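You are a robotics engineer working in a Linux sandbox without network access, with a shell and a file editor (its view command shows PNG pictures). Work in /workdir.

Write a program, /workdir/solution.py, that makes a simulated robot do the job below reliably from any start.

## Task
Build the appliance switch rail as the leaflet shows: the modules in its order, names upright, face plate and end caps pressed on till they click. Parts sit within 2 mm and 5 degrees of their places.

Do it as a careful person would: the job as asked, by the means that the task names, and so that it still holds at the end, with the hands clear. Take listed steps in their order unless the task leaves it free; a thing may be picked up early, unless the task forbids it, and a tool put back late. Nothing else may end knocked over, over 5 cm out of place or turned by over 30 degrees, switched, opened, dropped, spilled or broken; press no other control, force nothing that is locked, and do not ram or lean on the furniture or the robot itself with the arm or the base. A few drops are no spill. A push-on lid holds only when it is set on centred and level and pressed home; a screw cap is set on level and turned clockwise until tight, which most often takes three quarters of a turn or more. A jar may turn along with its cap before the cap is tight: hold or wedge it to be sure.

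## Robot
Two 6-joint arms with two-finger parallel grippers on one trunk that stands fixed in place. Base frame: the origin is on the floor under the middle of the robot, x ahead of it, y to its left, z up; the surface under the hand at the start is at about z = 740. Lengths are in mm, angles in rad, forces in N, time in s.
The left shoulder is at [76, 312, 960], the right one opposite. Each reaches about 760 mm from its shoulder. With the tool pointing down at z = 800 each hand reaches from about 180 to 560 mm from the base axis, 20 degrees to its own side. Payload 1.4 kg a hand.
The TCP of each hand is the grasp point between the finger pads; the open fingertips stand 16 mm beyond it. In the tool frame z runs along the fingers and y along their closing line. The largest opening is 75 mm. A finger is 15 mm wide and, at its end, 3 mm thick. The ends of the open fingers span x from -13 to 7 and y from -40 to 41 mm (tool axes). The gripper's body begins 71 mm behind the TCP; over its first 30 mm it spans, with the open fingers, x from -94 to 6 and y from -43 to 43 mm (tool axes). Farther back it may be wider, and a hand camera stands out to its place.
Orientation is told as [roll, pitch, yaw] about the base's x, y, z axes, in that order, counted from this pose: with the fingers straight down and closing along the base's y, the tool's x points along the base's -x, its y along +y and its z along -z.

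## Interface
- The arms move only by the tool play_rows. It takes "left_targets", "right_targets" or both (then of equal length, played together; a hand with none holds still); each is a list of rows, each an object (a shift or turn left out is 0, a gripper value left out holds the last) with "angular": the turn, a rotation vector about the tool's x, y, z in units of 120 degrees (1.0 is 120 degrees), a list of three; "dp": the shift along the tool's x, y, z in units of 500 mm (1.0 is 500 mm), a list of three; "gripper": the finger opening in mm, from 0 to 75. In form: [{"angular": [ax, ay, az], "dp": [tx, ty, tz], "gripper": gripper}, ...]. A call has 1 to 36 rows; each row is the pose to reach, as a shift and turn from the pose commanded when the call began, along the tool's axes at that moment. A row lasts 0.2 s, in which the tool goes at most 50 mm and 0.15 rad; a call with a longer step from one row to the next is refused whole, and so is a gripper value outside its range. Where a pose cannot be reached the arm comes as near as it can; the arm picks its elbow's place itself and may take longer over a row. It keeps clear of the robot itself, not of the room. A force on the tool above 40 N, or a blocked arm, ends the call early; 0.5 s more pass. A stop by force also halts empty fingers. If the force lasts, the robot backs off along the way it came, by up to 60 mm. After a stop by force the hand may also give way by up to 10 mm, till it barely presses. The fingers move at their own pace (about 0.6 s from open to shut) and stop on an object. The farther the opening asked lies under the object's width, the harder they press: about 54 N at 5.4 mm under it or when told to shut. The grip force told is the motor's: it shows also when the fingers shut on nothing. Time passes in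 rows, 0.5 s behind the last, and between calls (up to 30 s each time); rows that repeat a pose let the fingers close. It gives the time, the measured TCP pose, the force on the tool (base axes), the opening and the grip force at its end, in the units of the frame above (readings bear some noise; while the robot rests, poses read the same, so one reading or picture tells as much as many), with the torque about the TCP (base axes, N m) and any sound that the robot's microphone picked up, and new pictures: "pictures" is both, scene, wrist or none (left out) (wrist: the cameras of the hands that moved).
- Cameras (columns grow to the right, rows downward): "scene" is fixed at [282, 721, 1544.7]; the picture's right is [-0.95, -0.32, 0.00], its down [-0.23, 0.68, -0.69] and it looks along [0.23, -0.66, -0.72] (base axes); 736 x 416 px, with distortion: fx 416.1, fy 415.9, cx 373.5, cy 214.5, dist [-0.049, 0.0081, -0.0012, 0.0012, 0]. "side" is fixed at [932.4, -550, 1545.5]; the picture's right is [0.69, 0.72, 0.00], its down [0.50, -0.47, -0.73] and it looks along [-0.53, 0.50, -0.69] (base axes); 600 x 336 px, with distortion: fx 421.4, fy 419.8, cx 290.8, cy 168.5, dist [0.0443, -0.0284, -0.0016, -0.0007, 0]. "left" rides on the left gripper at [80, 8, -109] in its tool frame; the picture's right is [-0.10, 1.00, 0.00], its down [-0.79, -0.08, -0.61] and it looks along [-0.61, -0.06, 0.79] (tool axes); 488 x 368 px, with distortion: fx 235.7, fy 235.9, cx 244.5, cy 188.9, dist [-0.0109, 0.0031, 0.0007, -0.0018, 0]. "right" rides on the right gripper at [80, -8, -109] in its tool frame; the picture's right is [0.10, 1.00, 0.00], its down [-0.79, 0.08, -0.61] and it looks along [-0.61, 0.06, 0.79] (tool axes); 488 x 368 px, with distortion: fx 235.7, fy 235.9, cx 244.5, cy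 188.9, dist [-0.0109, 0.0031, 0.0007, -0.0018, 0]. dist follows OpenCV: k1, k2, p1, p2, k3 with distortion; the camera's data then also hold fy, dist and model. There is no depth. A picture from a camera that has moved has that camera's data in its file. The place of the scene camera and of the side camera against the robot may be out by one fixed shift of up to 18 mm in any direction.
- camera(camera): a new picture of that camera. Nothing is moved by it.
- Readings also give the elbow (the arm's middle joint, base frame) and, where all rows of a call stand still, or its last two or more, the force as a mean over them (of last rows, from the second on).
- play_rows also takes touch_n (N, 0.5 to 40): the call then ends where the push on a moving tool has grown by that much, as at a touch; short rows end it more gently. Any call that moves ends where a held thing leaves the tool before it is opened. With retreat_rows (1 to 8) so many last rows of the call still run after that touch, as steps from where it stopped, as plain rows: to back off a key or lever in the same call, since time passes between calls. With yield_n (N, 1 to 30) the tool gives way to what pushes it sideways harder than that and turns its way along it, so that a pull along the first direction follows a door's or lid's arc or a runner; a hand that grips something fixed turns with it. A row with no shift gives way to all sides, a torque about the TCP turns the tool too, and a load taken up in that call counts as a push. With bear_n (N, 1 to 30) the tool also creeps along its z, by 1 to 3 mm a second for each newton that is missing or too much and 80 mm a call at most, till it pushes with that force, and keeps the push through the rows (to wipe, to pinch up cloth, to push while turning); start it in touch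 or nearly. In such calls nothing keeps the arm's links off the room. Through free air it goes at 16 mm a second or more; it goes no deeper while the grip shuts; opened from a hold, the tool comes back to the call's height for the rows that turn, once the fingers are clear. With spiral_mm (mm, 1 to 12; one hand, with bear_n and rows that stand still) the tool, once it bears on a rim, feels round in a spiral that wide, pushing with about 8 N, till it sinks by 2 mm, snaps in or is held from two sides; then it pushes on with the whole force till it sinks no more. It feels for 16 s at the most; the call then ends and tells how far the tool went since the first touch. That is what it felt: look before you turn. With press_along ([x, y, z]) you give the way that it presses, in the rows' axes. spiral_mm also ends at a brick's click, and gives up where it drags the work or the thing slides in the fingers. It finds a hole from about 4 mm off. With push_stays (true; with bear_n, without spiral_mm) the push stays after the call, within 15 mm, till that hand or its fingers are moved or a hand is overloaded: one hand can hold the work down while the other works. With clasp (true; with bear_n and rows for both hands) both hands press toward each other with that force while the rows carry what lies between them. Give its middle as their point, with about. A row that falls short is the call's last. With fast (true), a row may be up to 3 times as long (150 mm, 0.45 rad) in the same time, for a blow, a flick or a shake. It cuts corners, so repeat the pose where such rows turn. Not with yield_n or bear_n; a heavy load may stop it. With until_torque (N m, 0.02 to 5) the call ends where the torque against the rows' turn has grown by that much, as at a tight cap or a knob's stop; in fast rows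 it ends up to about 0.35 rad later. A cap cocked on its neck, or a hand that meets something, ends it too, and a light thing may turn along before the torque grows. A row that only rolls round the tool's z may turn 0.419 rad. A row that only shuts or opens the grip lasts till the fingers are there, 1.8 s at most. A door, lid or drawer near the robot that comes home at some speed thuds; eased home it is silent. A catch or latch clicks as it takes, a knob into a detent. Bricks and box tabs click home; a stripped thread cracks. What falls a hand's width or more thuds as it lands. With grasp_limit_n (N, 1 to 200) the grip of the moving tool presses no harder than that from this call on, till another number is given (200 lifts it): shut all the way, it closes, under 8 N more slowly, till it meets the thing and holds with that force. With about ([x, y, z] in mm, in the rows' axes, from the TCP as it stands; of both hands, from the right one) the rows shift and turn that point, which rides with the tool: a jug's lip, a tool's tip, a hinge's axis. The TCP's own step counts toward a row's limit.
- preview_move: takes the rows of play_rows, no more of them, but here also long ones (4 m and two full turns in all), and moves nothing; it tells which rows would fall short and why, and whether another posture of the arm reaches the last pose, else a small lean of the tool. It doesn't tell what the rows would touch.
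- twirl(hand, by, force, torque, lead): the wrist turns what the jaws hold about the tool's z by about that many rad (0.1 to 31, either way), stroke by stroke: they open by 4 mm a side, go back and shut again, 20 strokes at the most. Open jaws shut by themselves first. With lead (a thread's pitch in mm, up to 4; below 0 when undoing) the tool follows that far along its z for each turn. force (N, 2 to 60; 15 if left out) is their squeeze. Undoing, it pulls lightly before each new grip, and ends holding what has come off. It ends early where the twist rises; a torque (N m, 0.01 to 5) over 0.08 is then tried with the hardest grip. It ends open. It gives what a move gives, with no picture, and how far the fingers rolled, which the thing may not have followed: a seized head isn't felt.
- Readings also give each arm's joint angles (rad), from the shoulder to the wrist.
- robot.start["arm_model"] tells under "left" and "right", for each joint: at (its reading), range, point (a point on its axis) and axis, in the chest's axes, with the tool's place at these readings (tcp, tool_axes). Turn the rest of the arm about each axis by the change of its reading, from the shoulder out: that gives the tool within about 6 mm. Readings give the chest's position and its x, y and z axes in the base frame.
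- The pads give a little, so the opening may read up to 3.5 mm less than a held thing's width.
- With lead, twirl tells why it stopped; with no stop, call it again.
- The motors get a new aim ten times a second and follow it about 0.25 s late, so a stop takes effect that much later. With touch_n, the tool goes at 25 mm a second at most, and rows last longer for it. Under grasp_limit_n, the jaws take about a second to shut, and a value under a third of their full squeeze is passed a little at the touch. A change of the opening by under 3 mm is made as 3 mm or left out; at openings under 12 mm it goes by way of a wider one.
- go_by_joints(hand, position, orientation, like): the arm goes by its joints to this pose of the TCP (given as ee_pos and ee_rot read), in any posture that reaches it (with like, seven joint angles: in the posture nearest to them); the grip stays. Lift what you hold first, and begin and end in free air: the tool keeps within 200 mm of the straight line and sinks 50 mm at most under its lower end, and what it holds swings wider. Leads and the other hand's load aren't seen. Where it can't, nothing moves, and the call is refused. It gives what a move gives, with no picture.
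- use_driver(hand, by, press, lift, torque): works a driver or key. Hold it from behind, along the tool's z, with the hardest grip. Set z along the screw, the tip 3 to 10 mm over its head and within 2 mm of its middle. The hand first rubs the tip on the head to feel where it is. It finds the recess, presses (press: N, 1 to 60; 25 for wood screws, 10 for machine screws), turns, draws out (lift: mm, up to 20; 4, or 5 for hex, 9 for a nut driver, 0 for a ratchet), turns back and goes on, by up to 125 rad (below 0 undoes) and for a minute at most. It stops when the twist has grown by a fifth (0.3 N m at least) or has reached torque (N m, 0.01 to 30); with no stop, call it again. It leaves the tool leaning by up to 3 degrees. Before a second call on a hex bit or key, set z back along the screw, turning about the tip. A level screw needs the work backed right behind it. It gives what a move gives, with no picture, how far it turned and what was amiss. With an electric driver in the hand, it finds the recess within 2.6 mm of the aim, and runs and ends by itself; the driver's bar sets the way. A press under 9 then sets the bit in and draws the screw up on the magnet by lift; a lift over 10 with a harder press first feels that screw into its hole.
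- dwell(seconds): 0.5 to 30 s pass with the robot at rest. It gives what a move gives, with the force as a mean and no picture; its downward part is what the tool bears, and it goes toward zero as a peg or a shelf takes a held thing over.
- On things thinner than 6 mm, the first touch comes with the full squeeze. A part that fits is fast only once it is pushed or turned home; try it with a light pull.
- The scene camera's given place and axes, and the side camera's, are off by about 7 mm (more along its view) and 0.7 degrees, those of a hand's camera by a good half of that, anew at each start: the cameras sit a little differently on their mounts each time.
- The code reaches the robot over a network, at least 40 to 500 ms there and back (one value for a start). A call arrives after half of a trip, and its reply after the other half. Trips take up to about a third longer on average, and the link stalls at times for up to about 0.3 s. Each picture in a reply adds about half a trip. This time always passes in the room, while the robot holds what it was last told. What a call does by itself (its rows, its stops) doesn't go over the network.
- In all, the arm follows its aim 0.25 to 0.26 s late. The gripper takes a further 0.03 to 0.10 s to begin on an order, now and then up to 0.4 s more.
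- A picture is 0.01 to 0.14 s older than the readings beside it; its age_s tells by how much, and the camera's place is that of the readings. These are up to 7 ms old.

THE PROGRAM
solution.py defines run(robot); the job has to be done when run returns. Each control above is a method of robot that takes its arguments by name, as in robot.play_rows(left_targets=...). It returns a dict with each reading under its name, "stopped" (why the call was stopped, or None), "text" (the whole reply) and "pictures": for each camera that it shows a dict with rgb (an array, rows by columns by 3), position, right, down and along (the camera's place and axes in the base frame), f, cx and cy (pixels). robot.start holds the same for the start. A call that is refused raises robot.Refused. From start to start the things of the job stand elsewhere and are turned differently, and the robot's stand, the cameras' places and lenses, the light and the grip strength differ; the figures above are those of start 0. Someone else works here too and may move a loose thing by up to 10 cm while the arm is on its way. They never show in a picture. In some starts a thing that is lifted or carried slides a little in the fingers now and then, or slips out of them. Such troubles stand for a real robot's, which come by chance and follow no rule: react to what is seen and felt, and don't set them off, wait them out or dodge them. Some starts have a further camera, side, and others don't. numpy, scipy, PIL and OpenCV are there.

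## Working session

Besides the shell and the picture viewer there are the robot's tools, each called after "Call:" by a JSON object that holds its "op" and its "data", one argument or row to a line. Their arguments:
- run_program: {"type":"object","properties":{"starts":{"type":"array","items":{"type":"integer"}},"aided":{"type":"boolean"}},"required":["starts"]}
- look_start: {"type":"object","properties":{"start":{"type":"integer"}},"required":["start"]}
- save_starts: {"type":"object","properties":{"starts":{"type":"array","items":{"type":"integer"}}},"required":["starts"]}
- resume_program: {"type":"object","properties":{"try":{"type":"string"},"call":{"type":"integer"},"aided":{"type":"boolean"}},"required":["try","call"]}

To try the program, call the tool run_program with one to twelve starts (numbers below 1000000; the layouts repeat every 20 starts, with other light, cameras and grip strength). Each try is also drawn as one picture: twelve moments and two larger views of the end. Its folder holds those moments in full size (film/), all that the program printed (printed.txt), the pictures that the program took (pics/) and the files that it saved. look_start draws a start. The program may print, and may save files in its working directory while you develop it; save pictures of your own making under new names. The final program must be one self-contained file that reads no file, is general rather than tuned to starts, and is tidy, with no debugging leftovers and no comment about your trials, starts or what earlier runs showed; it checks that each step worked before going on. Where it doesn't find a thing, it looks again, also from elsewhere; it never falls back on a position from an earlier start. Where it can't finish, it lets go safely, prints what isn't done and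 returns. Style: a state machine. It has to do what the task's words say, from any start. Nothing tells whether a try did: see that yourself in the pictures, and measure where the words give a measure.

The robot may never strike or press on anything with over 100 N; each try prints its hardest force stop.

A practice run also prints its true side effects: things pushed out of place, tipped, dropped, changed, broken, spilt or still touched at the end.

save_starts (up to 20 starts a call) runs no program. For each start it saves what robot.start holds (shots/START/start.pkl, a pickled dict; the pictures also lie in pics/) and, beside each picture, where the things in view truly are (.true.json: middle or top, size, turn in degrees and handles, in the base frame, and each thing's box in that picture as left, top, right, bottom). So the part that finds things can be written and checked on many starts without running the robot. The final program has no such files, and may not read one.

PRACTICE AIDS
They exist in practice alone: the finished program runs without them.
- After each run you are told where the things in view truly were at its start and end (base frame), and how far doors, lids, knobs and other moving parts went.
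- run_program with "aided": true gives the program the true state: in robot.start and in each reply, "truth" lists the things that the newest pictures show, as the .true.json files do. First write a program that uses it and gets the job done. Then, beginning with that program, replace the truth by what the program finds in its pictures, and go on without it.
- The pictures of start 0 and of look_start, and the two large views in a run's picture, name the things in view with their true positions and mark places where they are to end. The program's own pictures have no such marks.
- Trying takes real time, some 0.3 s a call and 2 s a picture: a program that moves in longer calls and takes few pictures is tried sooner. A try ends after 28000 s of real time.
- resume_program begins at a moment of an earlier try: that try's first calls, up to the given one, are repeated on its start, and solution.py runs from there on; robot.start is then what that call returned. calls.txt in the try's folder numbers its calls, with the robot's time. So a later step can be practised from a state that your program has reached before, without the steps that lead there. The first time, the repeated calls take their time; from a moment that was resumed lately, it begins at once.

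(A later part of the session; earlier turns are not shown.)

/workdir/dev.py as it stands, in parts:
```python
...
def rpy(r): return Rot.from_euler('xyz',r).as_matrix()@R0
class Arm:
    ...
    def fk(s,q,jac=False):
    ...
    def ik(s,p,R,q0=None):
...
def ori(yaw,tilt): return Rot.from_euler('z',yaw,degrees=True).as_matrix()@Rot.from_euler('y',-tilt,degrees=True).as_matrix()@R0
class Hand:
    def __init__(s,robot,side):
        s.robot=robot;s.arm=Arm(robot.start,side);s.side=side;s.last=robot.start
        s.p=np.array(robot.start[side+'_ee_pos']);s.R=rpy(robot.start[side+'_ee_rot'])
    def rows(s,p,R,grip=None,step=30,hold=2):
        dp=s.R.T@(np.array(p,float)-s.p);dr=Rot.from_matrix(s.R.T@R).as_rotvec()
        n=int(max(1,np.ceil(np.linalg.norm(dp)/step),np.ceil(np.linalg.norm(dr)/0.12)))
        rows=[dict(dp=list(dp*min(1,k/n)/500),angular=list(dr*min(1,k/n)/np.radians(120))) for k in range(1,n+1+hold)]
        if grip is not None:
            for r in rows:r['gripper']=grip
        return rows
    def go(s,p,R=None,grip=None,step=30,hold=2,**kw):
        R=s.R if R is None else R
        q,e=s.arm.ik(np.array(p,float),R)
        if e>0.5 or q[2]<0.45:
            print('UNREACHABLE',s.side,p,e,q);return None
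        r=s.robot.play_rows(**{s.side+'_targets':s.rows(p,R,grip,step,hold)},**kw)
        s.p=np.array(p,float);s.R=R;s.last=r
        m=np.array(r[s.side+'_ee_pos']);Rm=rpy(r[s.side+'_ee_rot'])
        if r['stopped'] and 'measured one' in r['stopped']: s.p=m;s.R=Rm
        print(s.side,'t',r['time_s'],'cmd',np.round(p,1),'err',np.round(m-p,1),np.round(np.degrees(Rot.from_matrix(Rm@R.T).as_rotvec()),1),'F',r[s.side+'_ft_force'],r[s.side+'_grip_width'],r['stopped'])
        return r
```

View /workdir/v/m.jpg

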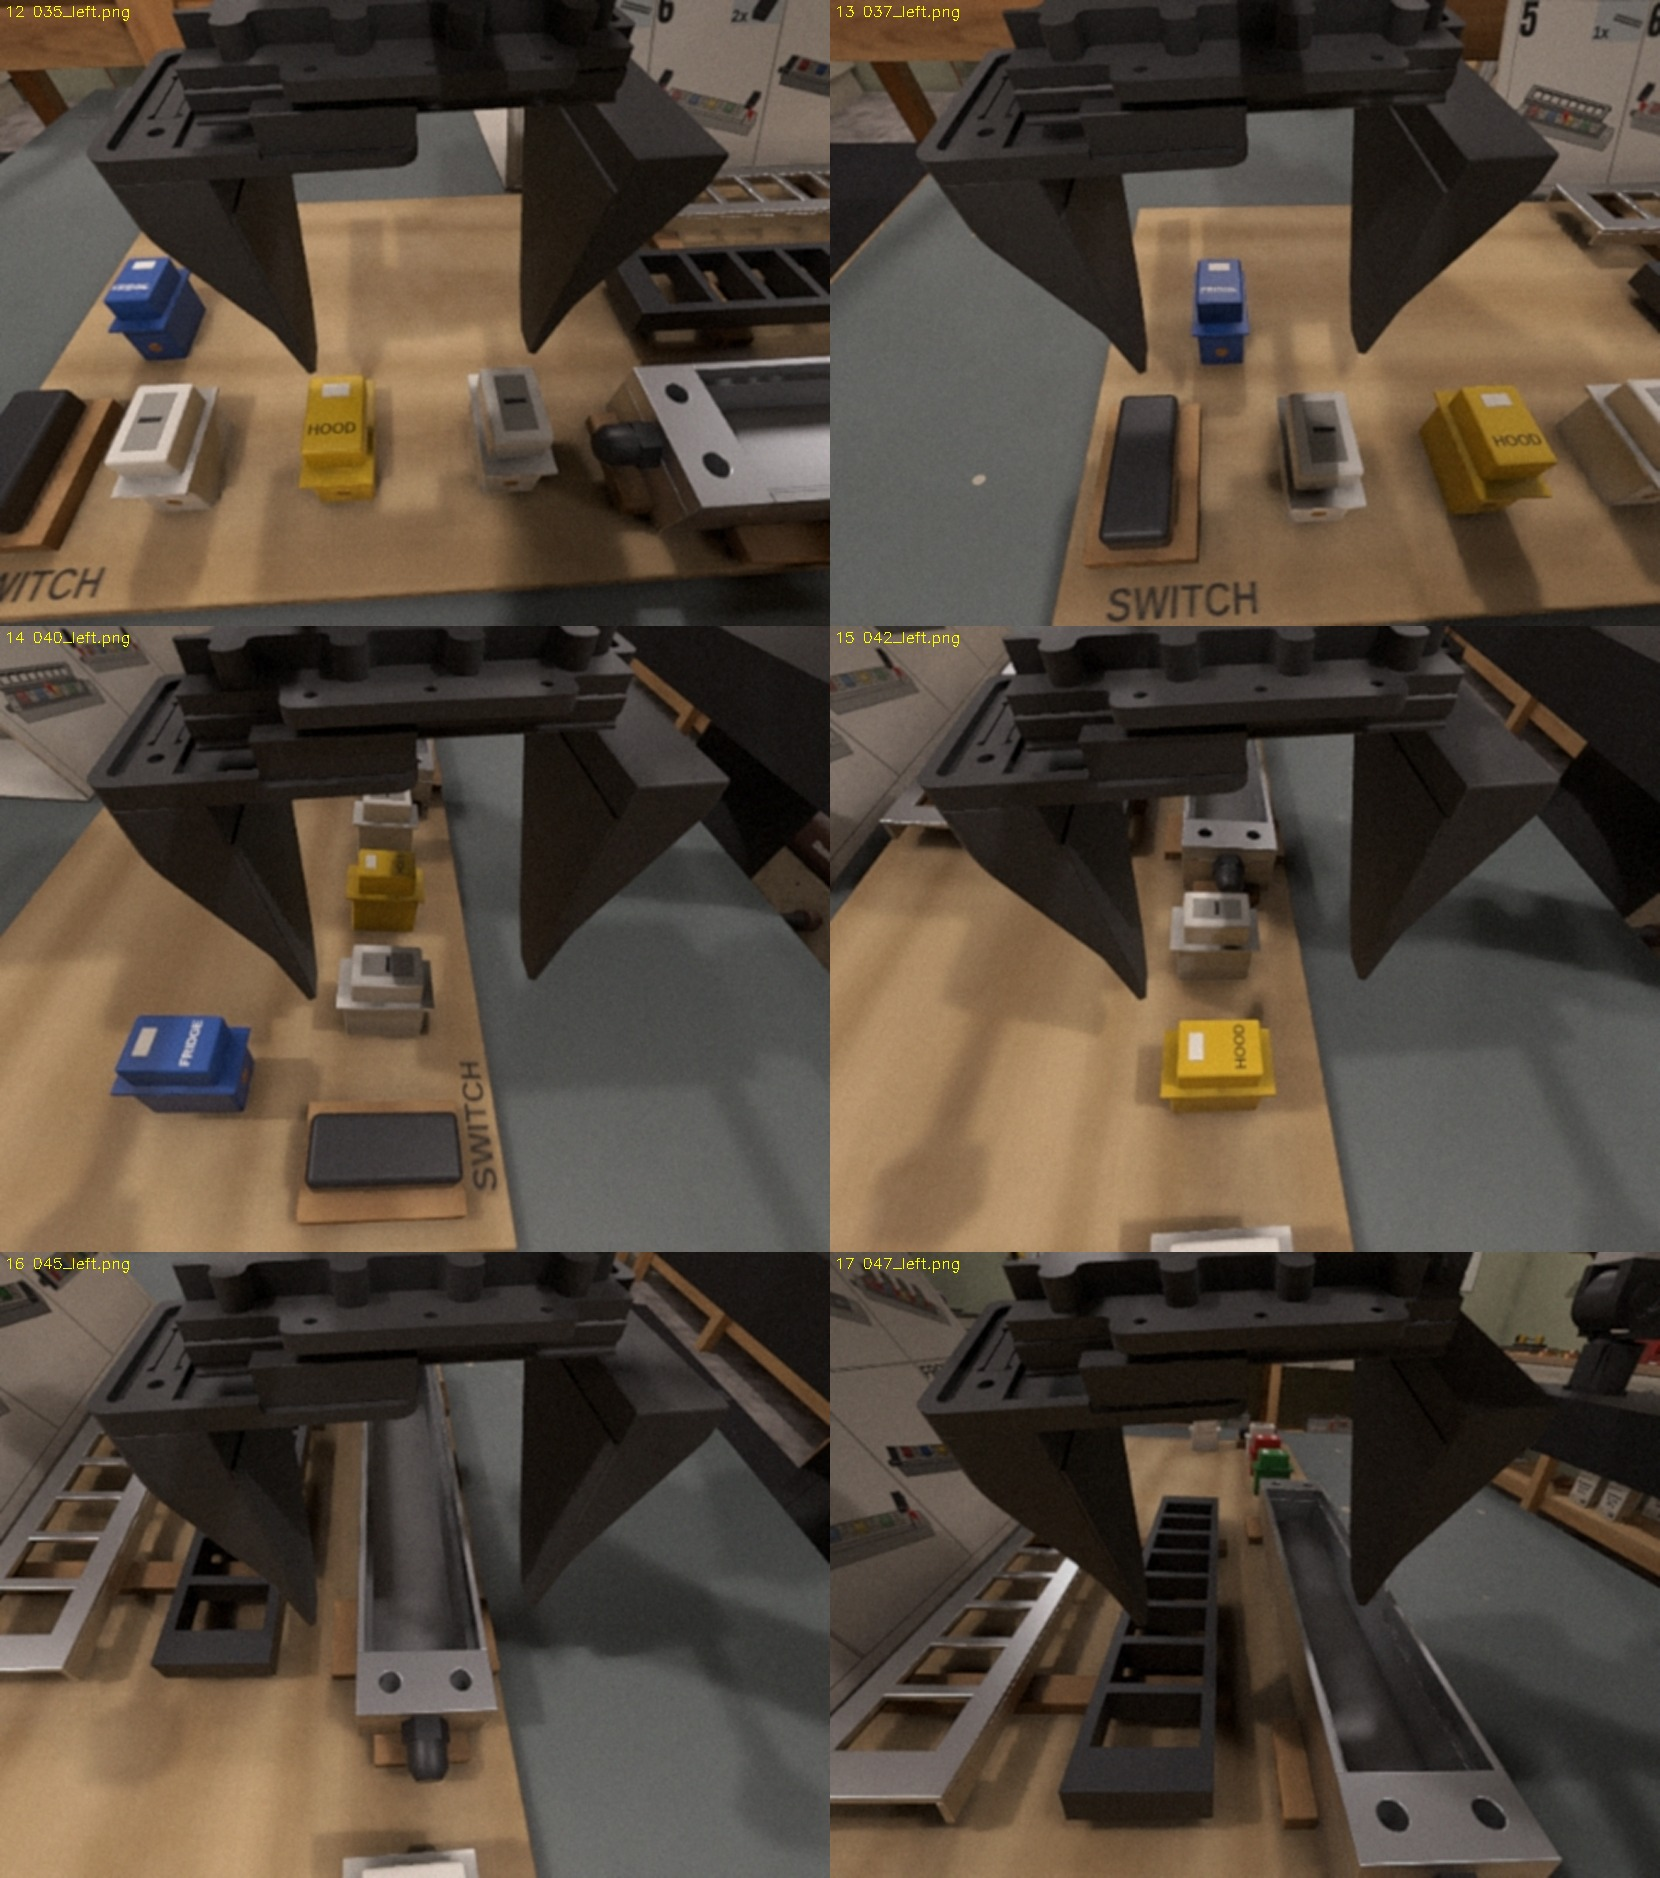

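View /workdir/v/m2.jpg

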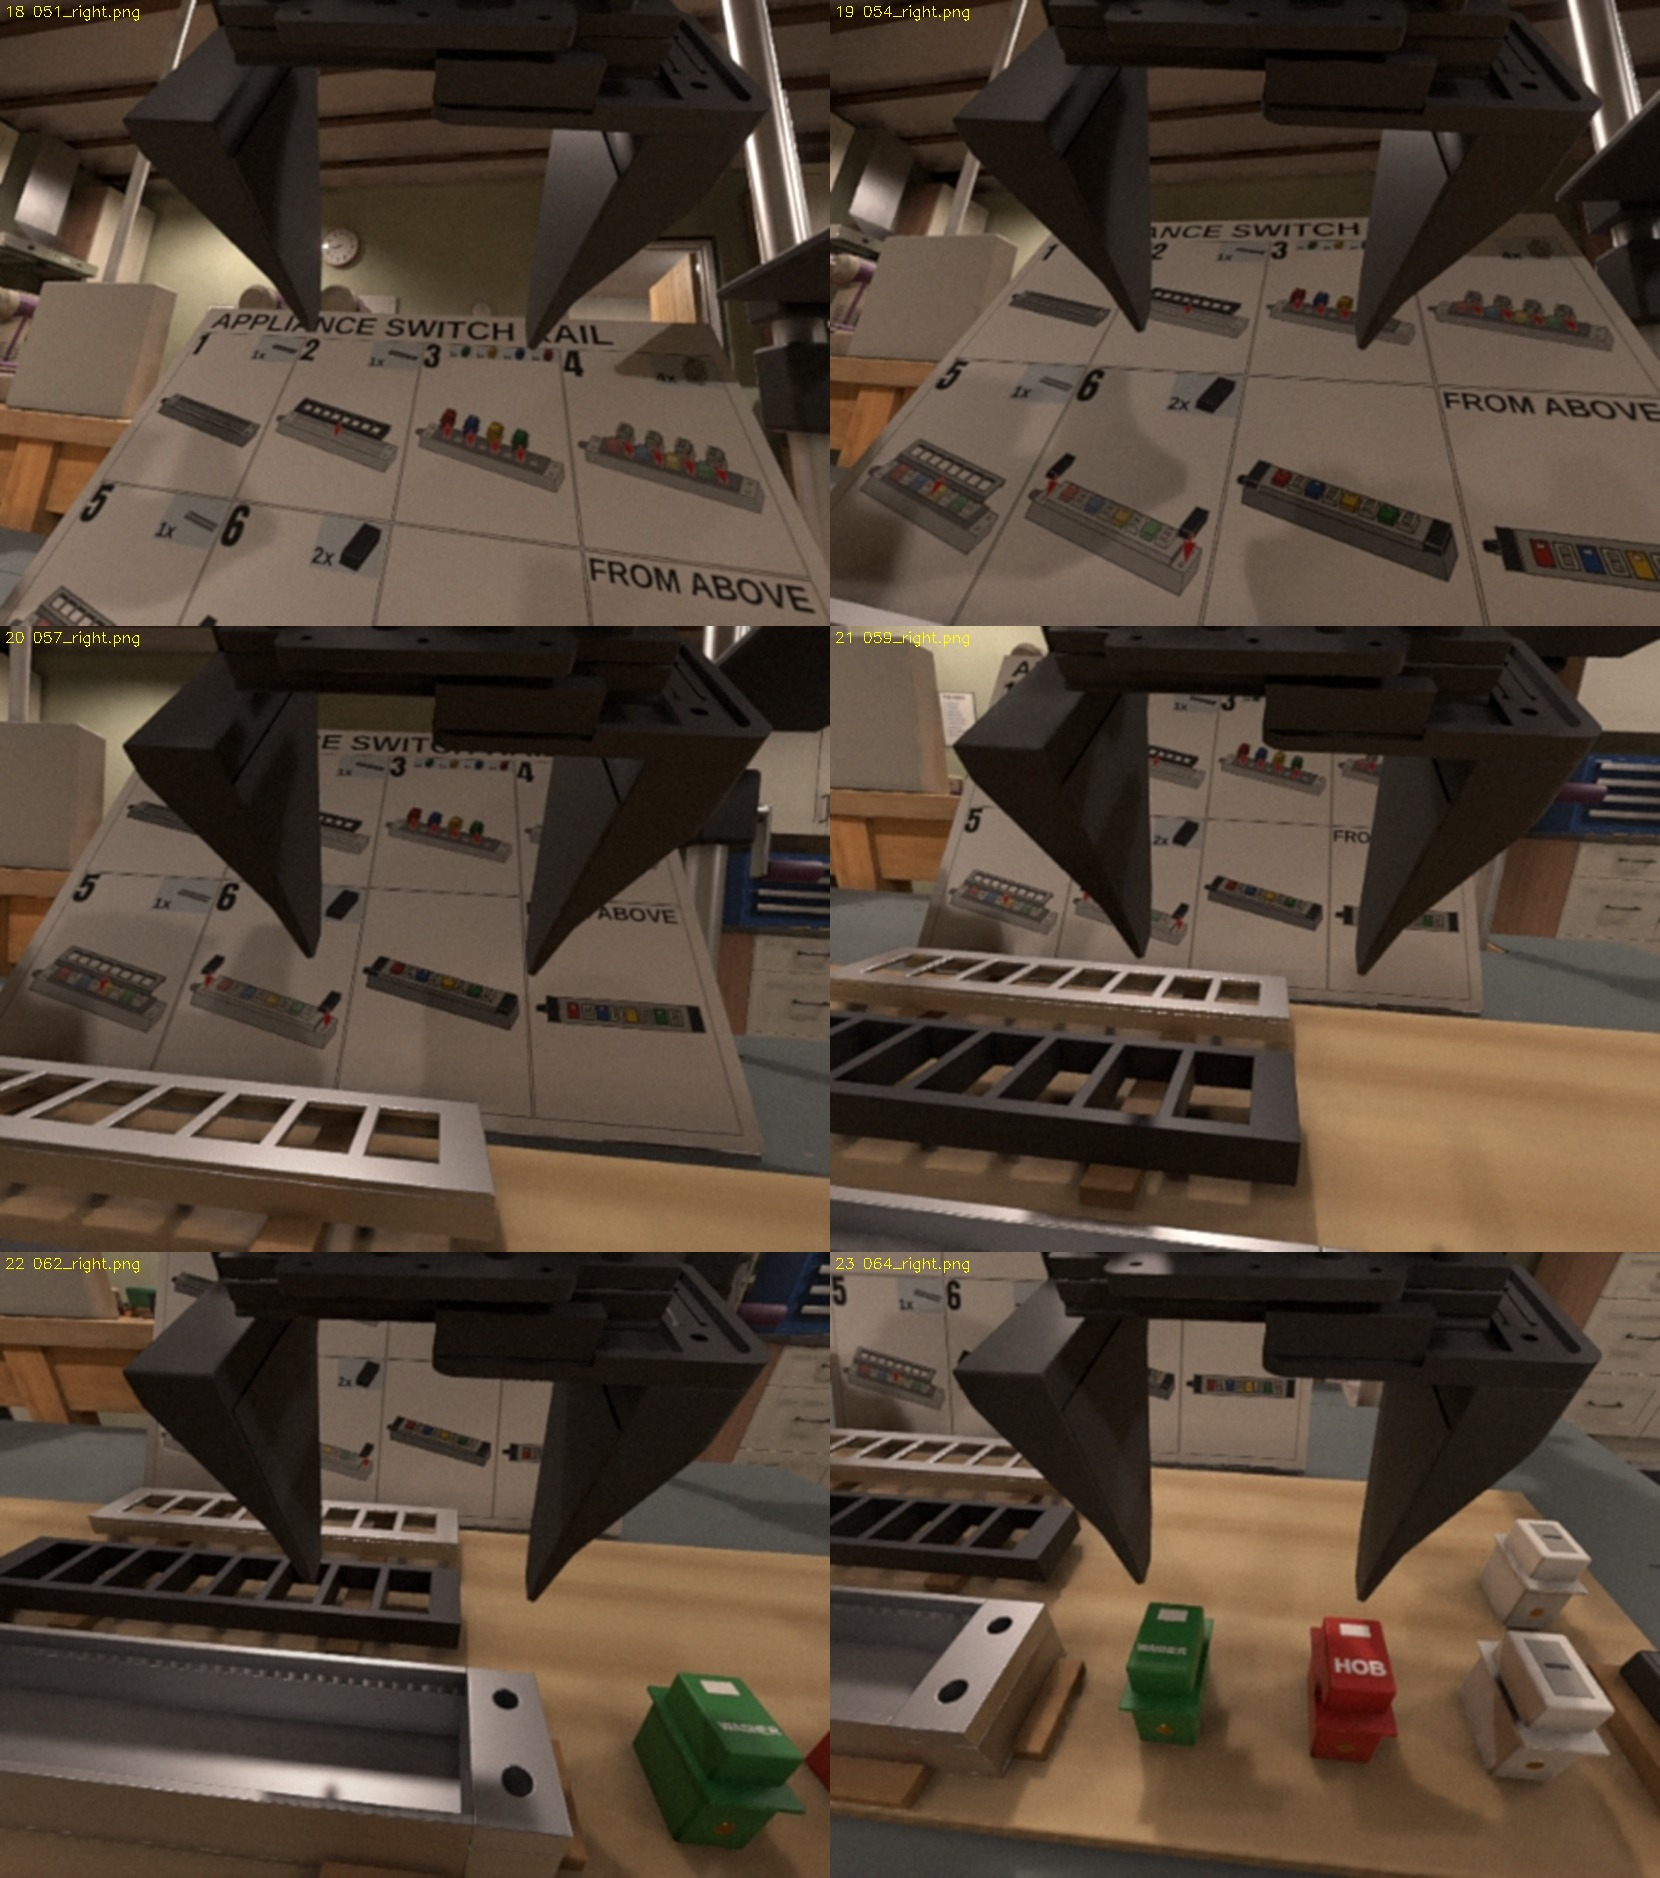

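```bash
cd /workdir; cat > id1.py <<'E'
import pickle,numpy as np
from dev import *
np.set_printoptions(precision=3,suppress=True,linewidth=200)
st=pickle.load(open('shots/1/start.pkl','rb'))
log=pickle.load(open('runs/003_start1/log.pkl','rb'))
X=[];Y=[]
for side,p,R,r,c in log:
    A=Arm(st,side)
    q=np.array(r[side+'_joint angles'])[[0,1,3,4,5,6]]
    pm=np.array(r[side+'_ee_pos']);Rm=rpy(r[side+'_ee_rot'])
    pf,Rf,J=A.fk(q,True)
    qc,e=A.ik(p,R,q); qm,e=A.ik(pm,Rm,q)
    J[:3]/=1000
    tau=J.T@np.r_[r[side+'_ft_force'],r[side+'_ft_torque']]
    print(side[0],'fkerr',pf-pm,'dq(mrad)',np.round(1000*(qc-qm),0),'tau',tau)
    X.append(qc-qm);Y.append(tau)
X=np.array(X);Y=np.array(Y)
for j in range(6): print(j,np.polyfit(X[:19,j],Y[:19,j],1),np.corrcoef(X[:19,j],Y[:19,j])[0,1])
print(log[3][4].keys(), log[3][3]['truth'] if 'truth' in log[3][3] else None)
print(log[8][4]['truth'])
E
python3 id1.py
```

```text
l fkerr [ 0.054 -0.05   0.104] dq(mrad) [ -3.  22. -26.   4.   8.  -9.] tau [-0.494  0.336  0.842  0.614  0.15  -0.065]
l fkerr [ 0.229  0.004 -0.119] dq(mrad) [ 4. 11. -3. -8.  3. -5.] tau [-0.598  0.114  0.69   0.529  0.191 -0.058]
l fkerr [0.465 0.527 0.239] dq(mrad) [  3.  15. -16.   7.  -7.  -7.] tau [-0.154  0.415  0.985  0.683  0.105 -0.02 ]
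l fkerr [ 0.581  0.502 -0.296] dq(mrad) [  2.  11. -10.   4.  -4.  -9.] tau [ 0.201 -0.409  0.08   0.159 -0.024  0.019]
l fkerr [ 0.149 -0.276  0.094] dq(mrad) [-1. 18. -8. -8.  6.  9.] tau [-0.681 -0.258  0.221  0.194  0.186 -0.065]
l fkerr [ 0.096 -0.152  0.075] dq(mrad) [ -2.  18. -10.   5.   1.   4.] tau [ 0.229  0.623  0.923  0.543 -0.036 -0.007]
l fkerr [0.845 0.118 0.488] dq(mrad) [  1.  19. -17.   8.  -9.  -5.] tau [-0.229  0.172  0.762  0.5    0.116  0.001]
l fkerr [-0.341  0.428 -1.1  ] dq(mrad) [-1. 17.  4.  2.  2.  4.] tau [-0.27  -0.115  0.524  0.543  0.14  -0.078]
l fkerr [ 0.329 -0.11   0.235] dq(mrad) [  2. -21.  21.  -7.   1.   5.] tau [ 0.089 -0.03  -0.573 -0.54  -0.044 -0.013]
l fkerr [-0.004 -0.266 -0.12 ] dq(mrad) [  2. -11.  -3.  -1.   6.   1.] tau [ 0.073 -0.567 -1.317 -0.98  -0.083  0.072]
l fkerr [-0.201 -0.18   0.   ] dq(mrad) [  3. -13.  -2.   8.  -6.  11.] tau [ 0.401 -0.355 -0.845 -0.612 -0.1    0.063]
l fkerr [-0.176  0.106 -0.113] dq(mrad) [ -2. -11. -10.   8. -10.  -8.] tau [ 0.572  0.214  0.149  0.018 -0.182  0.046]
l fkerr [0.582 0.271 0.344] dq(mrad) [  1.  12. -12.  12.  -9.  -6.] tau [ 0.191  0.15   0.611  0.524 -0.046  0.041]
l fkerr [ 0.115 -0.377  0.216] dq(mrad) [ -0.  12. -14.  14.  -8.  -6.] tau [-0.06   0.725  1.211  0.866  0.033  0.059]
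l fkerr [-0.15  -0.165 -0.251] dq(mrad) [  3. -14.   2.  -3.  10.  -9.] tau [-0.34   0.156 -0.522 -0.584  0.148 -0.132]
l fkerr [ 0.001  0.353 -0.165] dq(mrad) [  4.   4. -10.  -1.  15.   7.] tau [ 0.108  0.123  0.142  0.071 -0.078 -0.007]
l fkerr [ 0.214  0.241 -0.029] dq(mrad) [  1.  19. -22.  15.   9.   4.] tau [-0.054  0.447  0.974  0.768 -0.043  0.122]
l fkerr [ 0.198  0.496 -0.566] dq(mrad) [ -4.  10.   3.   0. -12.  -8.] tau [ 0.415  0.219  0.863  0.888 -0.115  0.171]
r fkerr [ 0.362 -0.195 -0.362] dq(mrad) [  3.  25. -27.  -7.   3. -10.] tau [-0.22  -0.242  0.304  0.346  0.134 -0.062]
r fkerr [-0.194  0.114 -0.199] dq(mrad) [  6.  23. -12.  -3.  10.  -6.] tau [ 0.084 -0.113  0.008  0.048 -0.038 -0.019]
r fkerr [ 0.635 -0.169  0.107] dq(mrad) [ -1.  20. -18.   9.   6.   9.] tau [ 0.339  0.972  1.068  0.691 -0.057 -0.025]
r fkerr [ 0.062 -0.534 -0.333] dq(mrad) [ 7. -7. -9. 19. -0. 12.] tau [ 0.021 -0.204 -0.785 -0.677 -0.038  0.005]
r fkerr [-0.07   0.236 -0.432] dq(mrad) [ 5. -9.  0. -6. -5.  6.] tau [-0.165 -0.023 -0.028 -0.027  0.042 -0.025]
r fkerr [0.303 0.089 0.368] dq(mrad) [ -3. -10.  -1.   4.  -7. -10.] tau [ 0.026 -0.321 -0.581 -0.417  0.004  0.029]
0 [-19.066  -0.026] -0.13260312010648403
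1 [7.637 0.032] 0.3114579446309957
2 [-30.341   0.06 ] -0.5032150569101914
3 [27.913  0.163] 0.37677710559182903
4 [4.519 0.024] 0.3101358737895807
5 [0.895 0.006] 0.08414284050633435
dict_keys(['stopped', 'text', 'taken', 'truth', 'pictures']) [{'name': 'module grid', 'centre': [571.0, 45.0, 768.0], 'size': [250.0, 47.0, 16.0], 'yaw': -90.0, 'tilt': 0, 'foot_top_z': [760.0, 776.0]}, {'name': 'red hob module', 'centre': [493.0, -225.0, 774.0], 'size': [26.0, 42.0, 44.0], 'yaw': -90.0, 'tilt': 0, 'foot_top_z': [752.0, 796.0]}, {'name': 'white fuse module', 'centre': [493.0, 250.0, 774.0], 'size': [26.0, 42.0, 44.0], 'yaw': -90.0, 'tilt': 0, 'foot_top_z': [752.0, 796.0]}, {'name': 'blue fridge module', 'centre': [568.0, 415.0, 774.0], 'size': [26.0, 42.0, 44.0], 'yaw': -90.0, 'tilt': 0, 'foot_top_z': [752.0, 796.0]}, {'name': 'white fuse module', 'centre': [493.0, 380.0, 774.0], 'size': [26.0, 42.0, 44.0], 'yaw': -90.0, 'tilt': 0, 'foot_top_z': [752.0, 796.0]}, {'name': 'yellow hood module', 'centre': [493.0, 315.0, 774.0], 'size': [26.0, 42.0, 44.0], 'yaw': -90.0, 'tilt': 0, 'foot_top_z': [752.0, 796.0]}, {'name': 'white fuse module', 'centre': [568.0, -325.0, 774.0], 'size': [26.0, 42.0, 44.0], 'yaw': -90.0, 'tilt': 0, 'foot_top_z': [752.0, 796.0]}, {'name': 'green washer module', 'centre': [493.0, -160.0, 774.0], 'size': [26.0, 42.0, 44.0], 'yaw': -90.0, 'tilt': 0, 'foot_top_z': [752.0, 796.0]}, {'name': 'white fuse module', 'centre': [493.0, -290.0, 774.0], 'size': [26.0, 42.0, 44.0], 'yaw': -90.0, 'tilt': 0, 'foot_top_z': [752.0, 796.0]}, {'name': 'face plate', 'centre': [656.0, 45.0, 767.0], 'size': [250.0, 54.0, 14.0], 'yaw': -90.0, 'tilt': 0, 'foot_top_z': [760.0, 774.0]}, {'name': 'end cap', 'centre': [493.0, 445.0, 766.0], 'size': [24.0, 54.0, 25.0], 'yaw': -90.0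, 'tilt': 0, 'foot_top_z': [754.0, 779.0]}, {'name': 'end cap', 'centre': [493.0, -355.0, 766.0], 'size': [24.0, 54.0, 25.0], 'yaw': -90.0, 'tilt': 0, 'foot_top_z': [754.0, 779.0]}, {'name': 'switch rail leaflet', 'centre': [813.0, -9.0, 873.0], 'size': [420.0, 193.0, 265.0], 'yaw': -89.0, 'tilt': 0, 'foot_top_z': [740.0, 1005.0]}, {'name': 'switch kit board', 'centre': [568.0, 45.0, 751.0], 'size': [860.0, 250.0, 23.0], 'yaw': -90.0, 'tilt': 0, 'foot_top_z': [740.0, 763.0]}, {'name': 'aluminium trough', 'centre': [484.0, 56.0, 769.0], 'size': [321.0, 54.0, 34.0], 'yaw': -90.0, 'tilt': 0, 'foot_top_z': [752.0, 786.0]}, {'name': 'blue quick clamp', 'centre': [1084.0, -45.0, 893.0], 'size': [80.0, 280.0, 26.0], 'yaw': 0.0, 'tilt': 0, 'foot_top_z': [880.0, 906.0]}]
[{'name': 'module grid', 'centre': [571.0, 45.0, 768.0], 'size': [250.0, 47.0, 16.0], 'yaw': -90.0, 'tilt': 0, 'foot_top_z': [760.0, 776.0]}, {'name': 'red hob module', 'centre': [493.0, -225.0, 774.0], 'size': [26.0, 42.0, 44.0], 'yaw': -90.0, 'tilt': 0, 'foot_top_z': [752.0, 796.0]}, {'name': 'white fuse module', 'centre': [493.0, 250.0, 774.0], 'size': [26.0, 42.0, 44.0], 'yaw': -90.0, 'tilt': 0, 'foot_top_z': [752.0, 796.0]}, {'name': 'blue fridge module', 'centre': [568.0, 415.0, 774.0], 'size': [26.0, 42.0, 44.0], 'yaw': -90.0, 'tilt': 0, 'foot_top_z': [752.0, 796.0]}, {'name': 'white fuse module', 'centre': [493.0, 380.0, 774.0], 'size': [26.0, 42.0, 44.0], 'yaw': -90.0, 'tilt': 0, 'foot_top_z': [752.0, 796.0]}, {'name': 'yellow hood module', 'centre': [493.0, 315.0, 774.0], 'size': [26.0, 42.0, 44.0], 'yaw': -90.0, 'tilt': 0, 'foot_top_z': [752.0, 796.0]}, {'name': 'white fuse module', 'centre': [568.0, -325.0, 774.0], 'size': [26.0, 42.0, 44.0], 'yaw': -90.0, 'tilt': 0, 'foot_top_z': [752.0, 796.0]}, {'name':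 'green washer module', 'centre': [493.0, -160.0, 774.0], 'size': [26.0, 42.0, 44.0], 'yaw': -90.0, 'tilt': 0, 'foot_top_z': [752.0, 796.0]}, {'name': 'white fuse module', 'centre': [493.0, -290.0, 774.0], 'size': [26.0, 42.0, 44.0], 'yaw': -90.0, 'tilt': 0, 'foot_top_z': [752.0, 796.0]}, {'name': 'face plate', 'centre': [656.0, 45.0, 767.0], 'size': [250.0, 54.0, 14.0], 'yaw': -90.0, 'tilt': 0, 'foot_top_z': [760.0, 774.0]}, {'name': 'end cap', 'centre': [493.0, 445.0, 766.0], 'size': [24.0, 54.0, 25.0], 'yaw': -90.0, 'tilt': 0, 'foot_top_z': [754.0, 779.0]}, {'name': 'end cap', 'centre': [493.0, -355.0, 766.0], 'size': [24.0, 54.0, 25.0], 'yaw': -90.0, 'tilt': 0, 'foot_top_z': [754.0, 779.0]}, {'name': 'switch kit board', 'centre': [568.0, 45.0, 751.0], 'size': [860.0, 250.0, 23.0], 'yaw': -90.0, 'tilt': 0, 'foot_top_z': [740.0, 763.0]}, {'name': 'aluminium trough', 'centre': [484.0, 56.0, 769.0], 'size': [321.0, 54.0, 34.0], 'yaw': -90.0, 'tilt': 0, 'foot_top_z': [752.0, 786.0]}, {'name': 'switch rail leaflet', 'centre': [813.0, -9.0, 873.0], 'size': [420.0, 193.0, 265.0], 'yaw': -89.0, 'tilt': 0, 'foot_top_z': [740.0, 1005.0]}]
```

```bash
cd /workdir; cat dev.py > solution.py; cat >> solution.py <<'E'
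import pickle
def run(robot):
    log=[]
    L=Hand(robot,'left');Rr=Hand(robot,'right')
    def go(tag,h,p,R=None,pic=False,**k):
        r=h.go(p,R,**k)
        if r is None: return
        c=robot.camera(camera=h.side) if pic else None
        log.append((tag,h.side,h.p,h.R,r,c)); return r
    go('a',Rr,(300,-300,980),ori(0,0))
    go('a',L,(400,150,960),ori(0,15))
    p0=np.array([540.,200,840]);R=ori(0,20)
    go('a',L,p0,R,pic=True)
    q0,_=L.arm.ik(p0,R)
    for j in range(6):
        for k,d in enumerate([5,10,15,20,25,30,40,50,40,30,25,20,15,10,5,0,-10,-20,-30,-40,-50,-40,-30,-20,-10,0]):
            q=q0.copy();q[j]+=d/1000
            go(f'j{j}',L,*L.arm.fk(q),hold=1,pic=k in(7,15,20,25))
    for yaw,tilt,p in((0,15,(550,250)),(0,40,(600,230)),(-90,30,(550,230))):
        go('b',L,(*p,830),ori(yaw,tilt),grip=0)
        go('b',L,(*p,790),pic=True)
        for z in list(range(780,725,-4)):
            r=go('p',L,(*p,z),pic=z in (768,752,736),hold=3)
            if r['left_ft_force'][2]>25 or r['stopped']:break
        go('b',L,(*p,830),pic=True)
    pickle.dump(log,open('log.pkl','wb'))
E
sed -i "s/^        print(s.side,'t'/        if s.verbose: print(s.side,'t'/; s/^class Hand:/class Hand:\n    verbose=False/" solution.py dev.py
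```

```text
(no output)
```

Call:
{"op": "run_program", "data": {
  "starts": [1]
}}

```text
start 1: the program ran to its end; ended at 354 s after 250 calls; force stops 0; side effects: none; picture: runs/004_start1/film.png
truly, at the start (base frame, mm): module grid middle [571.0, 45.0, 768.0], turned -90.0 degrees; red hob module middle [493.0, -225.0, 774.0], turned -90.0 degrees; white fuse module middle [493.0, 250.0, 774.0], turned -90.0 degrees; blue fridge module middle [568.0, 415.0, 774.0], turned -90.0 degrees; white fuse module middle [493.0, 380.0, 774.0], turned -90.0 degrees; yellow hood module middle [493.0, 315.0, 774.0], turned -90.0 degrees; white fuse module middle [568.0, -325.0, 774.0], turned -90.0 degrees; green washer module middle [493.0, -160.0, 774.0], turned -90.0 degrees; white fuse module middle [493.0, -290.0, 774.0], turned -90.0 degrees; face plate middle [656.0, 45.0, 767.0], turned -90.0 degrees; end cap middle [493.0, 445.0, 766.0], turned -90.0 degrees; end cap middle [493.0, -355.0, 766.0], turned -90.0 degrees; aluminium trough middle [484.0, 56.0, 769.0], turned -90.0 degrees; switch kit board middle [568.0, 45.0, 751.0], turned -90.0 degrees
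truly, at the end (base frame, mm): module grid middle [571.0, 45.0, 768.0], turned -90.0 degrees; red hob module middle [493.0, -225.0, 774.0], turned -90.0 degrees; white fuse module middle [494.0, 250.0, 774.0], turned -90.0 degrees; blue fridge module middle [568.0, 415.0, 774.0], turned -90.0 degrees; white fuse module middle [493.0, 380.0, 774.0], turned -90.0 degrees; yellow hood module middle [493.0, 315.0, 774.0], turned -90.0 degrees; white fuse module middle [568.0, -325.0, 774.0], turned -90.0 degrees; green washer module middle [493.0, -160.0, 774.0], turned -90.0 degrees; white fuse module middle [493.0, -290.0, 774.0], turned -90.0 degrees; face plate middle [656.0, 45.0, 767.0], turned -90.0 degrees; end cap middle [493.0, 445.0, 766.0], turned -90.0 degrees; end cap middle [493.0, -355.0, 766.0], turned -90.0 degrees; aluminium trough middle [484.0, 55.0, 769.0], turned -90.0 degrees; switch kit board middle [568.0, 45.0, 751.0], turned -90.0 degrees; switch rail leaflet middle [813.0, -9.0, 873.0], turned -89.0 degrees
```

```bash
cd /workdir; cat > id2.py <<'E'
import pickle,numpy as np
from dev import *
np.set_printoptions(precision=2,suppress=True,linewidth=200)
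st=pickle.load(open('shots/1/start.pkl','rb'))
log=pickle.load(open('runs/004_start1/log.pkl','rb'))
A=Arm(st,'left');q0,_=A.ik(np.array([540.,200,840]),ori(0,20))
cur=None
for tag,side,p,R,r,c in log[1:]:
    q=np.array(r[side+'_joint angles'])[[0,1,3,4,5,6]]
    pm=np.array(r[side+'_ee_pos']);Rm=rpy(r[side+'_ee_rot'])
    pf,Rf,J=A.fk(q,True)
    qc,e=A.ik(p,R,q)
    J[:3]/=1000
    tau=J.T@np.r_[r[side+'_ft_force'],r[side+'_ft_torque']]
    if tag[0]=='j':
        j=int(tag[1])
        if tag!=cur: print('\n',tag,end=' ')
        print(f'{1000*(qc-q0)[j]:.0f}:{1000*(q-q0)[j]:.0f}({tau[j]:.2f})',end=' ')
    else: print('\n',tag,p,'pos',pm-p,'dq',np.round(1000*(qc-q)),'tau',tau,'F',r['left_ft_force'],end='')
    cur=tag
E
python3 id2.py
```

```text
 a [400. 150. 960.] pos [-3.4 -0.3  1.3] dq [-1.  9. -7. -5.  7. -8.] tau [-0.05  0.35  0.63  0.37  0.    0.01] F [-1.3, 0.6, -1.0]
 a [540. 200. 840.] pos [-0.1 -0.3  3. ] dq [ -3.  12. -10.   8.  -3.  -2.] tau [-0.34  0.18  0.29  0.16  0.12 -0.05] F [-0.7, 0.9, -0.3]
 j0 5:4(-0.49) 10:6(-0.07) 15:11(-0.12) 20:17(0.24) 25:22(-0.04) 30:27(-0.10) 40:38(-0.18) 50:46(-0.37) 40:41(-0.01) 30:32(0.23) 25:27(0.40) 20:22(0.05) 15:18(0.09) 10:13(0.68) 5:8(-0.26) 0:4(0.41) -10:-6(-0.07) -20:-17(0.15) -30:-25(0.10) -40:-34(-0.21) -50:-44(0.28) -40:-39(-0.15) -30:-30(0.18) -20:-22(0.18) -10:-13(-0.38) 0:-1(0.23) 
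 j1 5:-5(-0.35) 10:-5(-0.09) 15:4(0.18) 20:4(-0.24) 25:7(-0.40) 30:14(0.15) 40:23(-0.10) 50:34(-0.09) 40:34(0.60) 30:32(0.42) 25:32(0.39) 20:32(0.05) 15:30(0.73) 10:25(0.11) 5:18(-0.34) -0:16(0.02) -10:4(0.51) -20:-5(0.22) -30:-14(0.22) -40:-21(0.10) -50:-33(-0.20) -40:-33(0.22) -30:-33(0.12) -20:-31(-0.30) -10:-26(-0.14) -0:-17(-0.45) 
 j2 5:5(0.34) 10:16(0.30) 15:14(0.46) 20:24(-0.32) 25:24(-0.18) 30:42(0.32) 40:42(-0.26) 50:47(0.09) 40:47(0.73) 30:38(0.95) 25:31(0.95) 20:17(-0.78) 15:17(1.98) 10:16(-0.15) 5:12(0.68) 0:-0(0.34) -10:-9(0.10) -20:-14(0.16) -30:-25(0.90) -40:-37(0.40) -50:-49(-0.30) -40:-40(-0.47) -30:-26(0.32) -20:-21(0.49) -10:-16(0.15) -0:-5(-0.18) 
 j3 5:1(-0.25) 10:6(-0.01) 15:10(0.19) 20:10(0.00) 25:20(-0.12) 30:32(0.45) 40:36(0.15) 50:41(-0.32) 40:41(0.23) 30:34(-0.08) 25:32(0.37) 20:29(0.33) 15:22(0.06) 10:13(-0.28) 5:13(0.46) 0:5(-0.11) -10:1(0.24) -20:-15(-0.08) -30:-20(0.34) -40:-36(-0.08) -50:-41(0.47) -40:-39(-0.19) -30:-29(0.34) -20:-25(-0.32) -10:-11(-0.02) -0:-8(-0.48) 
 j4 5:1(-0.04) 10:1(0.13) 15:5(-0.03) 20:17(0.01) 25:17(-0.05) 30:19(-0.01) 40:31(-0.03) 50:41(0.03) 40:39(0.03) 30:33(0.04) 25:29(0.11) 20:29(0.03) 15:24(-0.04) 10:24(0.14) 5:10(-0.04) 0:6(0.09) -10:-4(-0.15) -20:-15(-0.16) -30:-23(0.17) -40:-37(-0.07) -50:-41(0.09) -40:-41(0.06) -30:-36(-0.04) -20:-27(0.02) -10:-16(0.12) -0:-4(0.04) 
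 j5 5:1(0.04) 10:2(0.04) 15:6(-0.02) 20:9(-0.02) 25:22(-0.00) 30:22(-0.04) 40:32(-0.07) 50:44(-0.09) 40:43(0.03) 30:37(0.01) 25:32(-0.04) 20:29(-0.04) 15:23(0.03) 10:18(-0.03) 5:15(-0.04) 0:11(0.03) -10:-5(-0.02) -20:-18(0.03) -30:-22(-0.02) -40:-34(-0.02) -50:-45(0.04) -40:-45(-0.06) -30:-36(-0.03) -20:-25(-0.06) -10:-18(-0.05) -0:-6(-0.08) 
 b [550. 250. 830.] pos [2.  0.  3.8] dq [-1.  7. -1.  4. -5. -5.] tau [-0.47  0.1   0.59  0.57  0.14  0.  ] F [-2.4, 1.1, 0.4]
 b [550. 250. 790.] pos [3.6 0.2 7.6] dq [-1. 10. 12. -8. -5. -5.] tau [ 0.05 -0.31 -0.54 -0.39  0.    0.03] F [1.6, -0.3, 0.1]
 p [550. 250. 780.] pos [ 3.3 -0.1  7.7] dq [ -1.   9.  15. -12.  -5.  -5.] tau [-0.03 -0.58 -0.2   0.09  0.01  0.06] F [-0.5, 0.0, 1.4]
 p [550. 250. 776.] pos [2.8 0.  8. ] dq [-1. 12.  8. -9. -5. -5.] tau [ 0.08  0.06  0.14  0.13 -0.   -0.01] F [-0.4, -0.1, 0.1]
 p [550. 250. 772.] pos [3.  0.  8.2] dq [ -1.  11.   9. -10.  -5.  -5.] tau [-0.   -0.05  0.06  0.11 -0.01 -0.03] F [-0.3, 0.1, 0.3]
 p [550. 250. 768.] pos [3.1 0.  7.9] dq [-1. 11. 11. -9. -5. -5.] tau [ 0.22 -0.34  0.02  0.2  -0.06  0.03] F [-0.9, -0.4, 1.1]
 p [550. 250. 764.] pos [3.6 0.2 9.4] dq [ -1.  13.  13. -13.  -5.  -3.] tau [ 0.12 -1.39 -0.76 -0.04 -0.06  0.03] F [0.1, -0.3, 3.0]
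 p [550. 250. 760.] pos [ 3.7  0.2 13. ] dq [ -1.  20.  16. -23.  -5.  -3.] tau [ 0.61 -1.34 -0.41  0.28 -0.19  0.04] F [-1.4, -1.1, 3.4]
 p [550. 250. 756.] pos [ 3.8  0.2 16.8] dq [ -1.  26.  19. -32.  -5.  -3.] tau [ 0.05 -2.32 -1.11  0.06 -0.    0.02] F [-0.5, -0.1, 5.2]
 p [550. 250. 752.] pos [ 3.9  0.2 20.5] dq [ -1.  33.  22. -42.  -5.  -3.] tau [ 0.28 -1.98 -0.58  0.44 -0.07  0.03] F [-2.0, -0.4, 5.1]
 p [550. 250. 748.] pos [ 3.8  0.3 24. ] dq [ -1.  40.  24. -51.  -5.  -3.] tau [-0.15 -2.8  -1.    0.43  0.04 -0.02] F [-1.9, 0.5, 6.9]
 p [550. 250. 744.] pos [ 3.9  0.3 27.5] dq [ -1.  45.  26. -61.  -5.  -3.] tau [-0.18 -3.97 -1.49  0.53  0.05 -0.02] F [-2.5, 0.6, 9.6]
 p [550. 250. 740.] pos [ 3.8  0.3 31. ] dq [ -1.  53.  28. -68.  -5.  -3.] tau [-0.07 -4.1  -1.54  0.53  0.03  0.03] F [-2.6, 0.3, 9.9]
 p [550. 250. 736.] pos [ 3.9  0.6 34.5] dq [  1.  59.  30. -78.  -5.  -3.] tau [-0.09 -4.74 -1.65  0.76  0.04  0.03] F [-3.5, 0.4, 11.7]
 p [550. 250. 732.] pos [ 4.   0.4 38.2] dq [  1.  67.  31. -86.  -5.  -3.] tau [-0.04 -5.15 -1.7   0.92  0.02  0.02] F [-4.2, 0.4, 12.9]
 p [550. 250. 728.] pos [ 4.   0.4 41.8] dq [  1.  74.  32. -95.  -5.  -3.] tau [ 0.45 -5.56 -1.74  1.1  -0.14  0.05] F [-5.0, -0.5, 14.1]
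 b [550. 250. 830.] pos [-2.6  0.7 -9.3] dq [ -1. -19.  -3.   3.  -5.  -3.] tau [-0.13  0.53  0.34  0.05  0.06 -0.03] F [-0.2, 0.3, -1.1]
 b [600. 230. 830.] pos [-0.6  1.2 -8. ] dq [  4. -25.  22. -21.   6.   2.] tau [-0.33  0.07 -0.58 -0.46  0.09 -0.04] F [2.7, 0.3, -0.8]
 b [600. 230. 790.] pos [ 5.6 -0.3  9.2] dq [  2.   7.  24. -18.   6.   2.] tau [-0.1  -0.55 -0.24 -0.03  0.02 -0.04] F [-0.4, 0.3, 1.2]
 p [600. 230. 780.] pos [ 3.9 -0.3  6.6] dq [  2.   4.  23. -22.   6.   2.] tau [-0.27 -0.94 -0.7  -0.27  0.08 -0.05] F [0.6, 0.5, 1.7]
 p [600. 230. 776.] pos [ 3.7 -0.3  8.7] dq [  2.  10.  20. -22.   6.   2.] tau [-0.2  -0.45 -0.43 -0.19  0.07 -0.03] F [0.7, 0.3, 0.7]
 p [600. 230. 772.] pos [ 5.3 -0.3 12.5] dq [  2.  17.  19. -22.   6.   2.] tau [-0.06 -0.43 -0.33 -0.12  0.01 -0.02] F [0.3, 0.1, 0.8]
 p [600. 230. 768.] pos [ 6.1 -0.5 16. ] dq [  2.  23.  21. -26.   4.   2.] tau [ 0.37 -1.92 -0.58  0.04 -0.12  0.02] F [-2.5, -0.3, 4.6]
 p [600. 230. 764.] pos [ 7.6 -0.8 19.8] dq [  2.  30.  22. -25.   4.   2.] tau [-0.12 -2.04 -0.74 -0.06  0.07 -0.03] F [-2.1, 0.5, 4.7]
 p [600. 230. 760.] pos [ 9.  -0.8 23.5] dq [  2.  36.  21. -28.   4.   2.] tau [-0.3  -2.47 -0.73  0.03  0.13 -0.06] F [-3.2, 1.0, 5.9]
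 p [600. 230. 756.] pos [10.5 -1.1 27.2] dq [  2.  44.  21. -26.   4.   2.] tau [ 0.15 -3.1  -0.97 -0.01 -0.02 -0.03] F [-3.9, 0.3, 7.3]
 p [600. 230. 752.] pos [13.3 -1.6 31.1] dq [  2.  48.  26. -25.   3.   2.] tau [ 0.1  -2.93 -0.65  0.15  0.   -0.02] F [-4.9, 0.5, 7.2]
 p [600. 230. 748.] pos [15.1 -1.4 34.7] dq [  2.  55.  26. -23.   3.   2.] tau [ 0.53 -3.88 -1.07  0.06 -0.1   0.01] F [-5.6, -0.2, 9.3]
 p [600. 230. 744.] pos [17.6 -1.9 38.5] dq [  2.  60.  26. -15.   3.   2.] tau [ 0.65 -4.19 -1.25 -0.04 -0.12  0.02] F [-5.8, -0.4, 9.8]
 p [600. 230. 740.] pos [19.9 -2.5 42.3] dq [  2.  66.  28. -15.   3.   2.] tau [ 0.19 -4.8  -1.74 -0.27  0.02 -0.05] F [-5.2, 0.4, 10.8]
 p [600. 230. 736.] pos [22.9 -2.2 46.3] dq [  2.  69.  32. -10.   1.   2.] tau [ 0.21 -5.35 -2.03 -0.4   0.04 -0.06] F [-5.5, 0.4, 11.8]
 p [600. 230. 732.] pos [23.8 -3.  49.7] dq [  2.  76.  33. -18.   1.   2.] tau [ 0.29 -5.3  -1.57  0.21 -0.02 -0.09] F [-6.3, 0.4, 13.1]
 p [600. 230. 728.] pos [23.9 -2.6 53.3] dq [  2.  87.  33. -25.   1.   2.] tau [ 0.28 -6.6  -2.2   0.07  0.05 -0.07] F [-6.9, 0.4, 15.9]
 b [600. 230. 830.] pos [ -2.    0.9 -12.9] dq [  1. -28.   8.  -2.   1.   2.] tau [-0.67  1.15  1.01  0.42  0.17 -0.05] F [-1.0, 1.4, -2.0]
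 b [550. 230. 830.] pos [1.  1.3 2.6] dq [ 2.  7. -2.  4. -3. -8.] tau [0.01 0.51 1.06 0.9  0.04 0.17] F [-3.8, 0.5, -0.1]
 b [550. 230. 790.] pos [4.2 0.9 6.9] dq [ 2.  6. 18. -8. -3. -8.] tau [ 0.57 -0.15 -0.1  -0.02 -0.17  0.02] F [0.1, -1.2, 0.3]
 p [550. 230. 780.] pos [3.6 1.2 6.1] dq [ 2.  7. 11. -3. -3. -8.] tau [-0.33  0.24  0.04 -0.08  0.18 -0.01] F [0.5, 0.6, -0.6]
 p [550. 230. 776.] pos [2.4 1.1 5.8] dq [ 2. 10.  4. -0. -3. -8.] tau [ 0.25  0.16  0.46  0.4  -0.05  0.08] F [-1.7, -0.3, 0.3]
 p [550. 230. 772.] pos [3.6 1.1 7.2] dq [ 2. 12.  6. -1. -3. -8.] tau [ 0.2  -0.47 -0.43 -0.2  -0.14  0.  ] F [0.8, -0.6, 0.7]
 p [550. 230. 768.] pos [3.7 0.8 7. ] dq [-0. 12.  8. -2. -3. -8.] tau [-0.    0.31  0.25  0.1   0.05  0.  ] F [-0.4, 0.1, -0.5]
 p [550. 230. 764.] pos [3.4 0.6 8. ] dq [-0. 11. 10. -6. -3. -8.] tau [ 0.13 -0.83  0.1   0.56 -0.1   0.09] F [-2.4, 0.1, 2.7]
 p [550. 230. 760.] pos [ 3.7  1.  11.6] dq [  2.  17.  14. -16.  -3.  -8.] tau [ 0.04 -1.14 -0.2   0.4  -0.09  0.06] F [-1.8, 0.2, 3.1]
 p [550. 230. 756.] pos [ 4.2  0.4 15.2] dq [ -0.  22.  18. -24.  -3.  -8.] tau [-0.25 -2.28 -1.23 -0.05 -0.09  0.04] F [0.4, 0.4, 4.8]
 p [550. 230. 752.] pos [ 4.2  0.5 18.8] dq [ -0.  29.  21. -34.  -1.  -8.] tau [ 0.04 -2.89 -1.36  0.14 -0.28  0.05] F [-0.4, 0.0, 6.4]
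 p [550. 230. 748.] pos [ 4.1  0.2 22.3] dq [ -0.  35.  23. -43.  -1.  -8.] tau [-0.9  -3.36 -1.62  0.13  0.02  0.04] F [-0.2, 1.9, 7.4]
 p [550. 230. 744.] pos [ 4.1  0.1 25.8] dq [ -0.  42.  25. -50.   1.  -8.] tau [-0.31 -3.22 -1.1   0.6  -0.18  0.13] F [-2.3, 1.0, 7.9]
 p [550. 230. 740.] pos [ 4.3  0.2 29.4] dq [  2.  48.  27. -60.   4.  -8.] tau [-0.51 -3.62 -1.28  0.63 -0.12  0.14] F [-2.4, 1.4, 8.8]
 p [550. 230. 736.] pos [ 4.3 -0.2 33. ] dq [  4.  55.  28. -67.  10. -11.] tau [-0.28 -4.21 -1.47  0.76 -0.28  0.18] F [-2.8, 1.0, 10.3]
 p [550. 230. 732.] pos [ 4.  -0.4 36.7] dq [  4.  62.  30. -74.  11. -11.] tau [-0.65 -5.   -1.92  0.67 -0.22  0.12] F [-2.7, 1.8, 11.8]
 p [550. 230. 728.] pos [ 4.  -0.4 40.3] dq [  4.  69.  31. -83.  13. -13.] tau [-0.84 -5.12 -1.86  0.81 -0.2   0.17] F [-3.2, 2.2, 12.3]
 b [550. 230. 830.] pos [ 0.4 -0.1 -9.3] dq [  4. -25.   7.  10.  13.  -9.] tau [ 0.67  0.37 -0.   -0.24 -0.23 -0.04] F [0.8, -1.5, -1.1]
```

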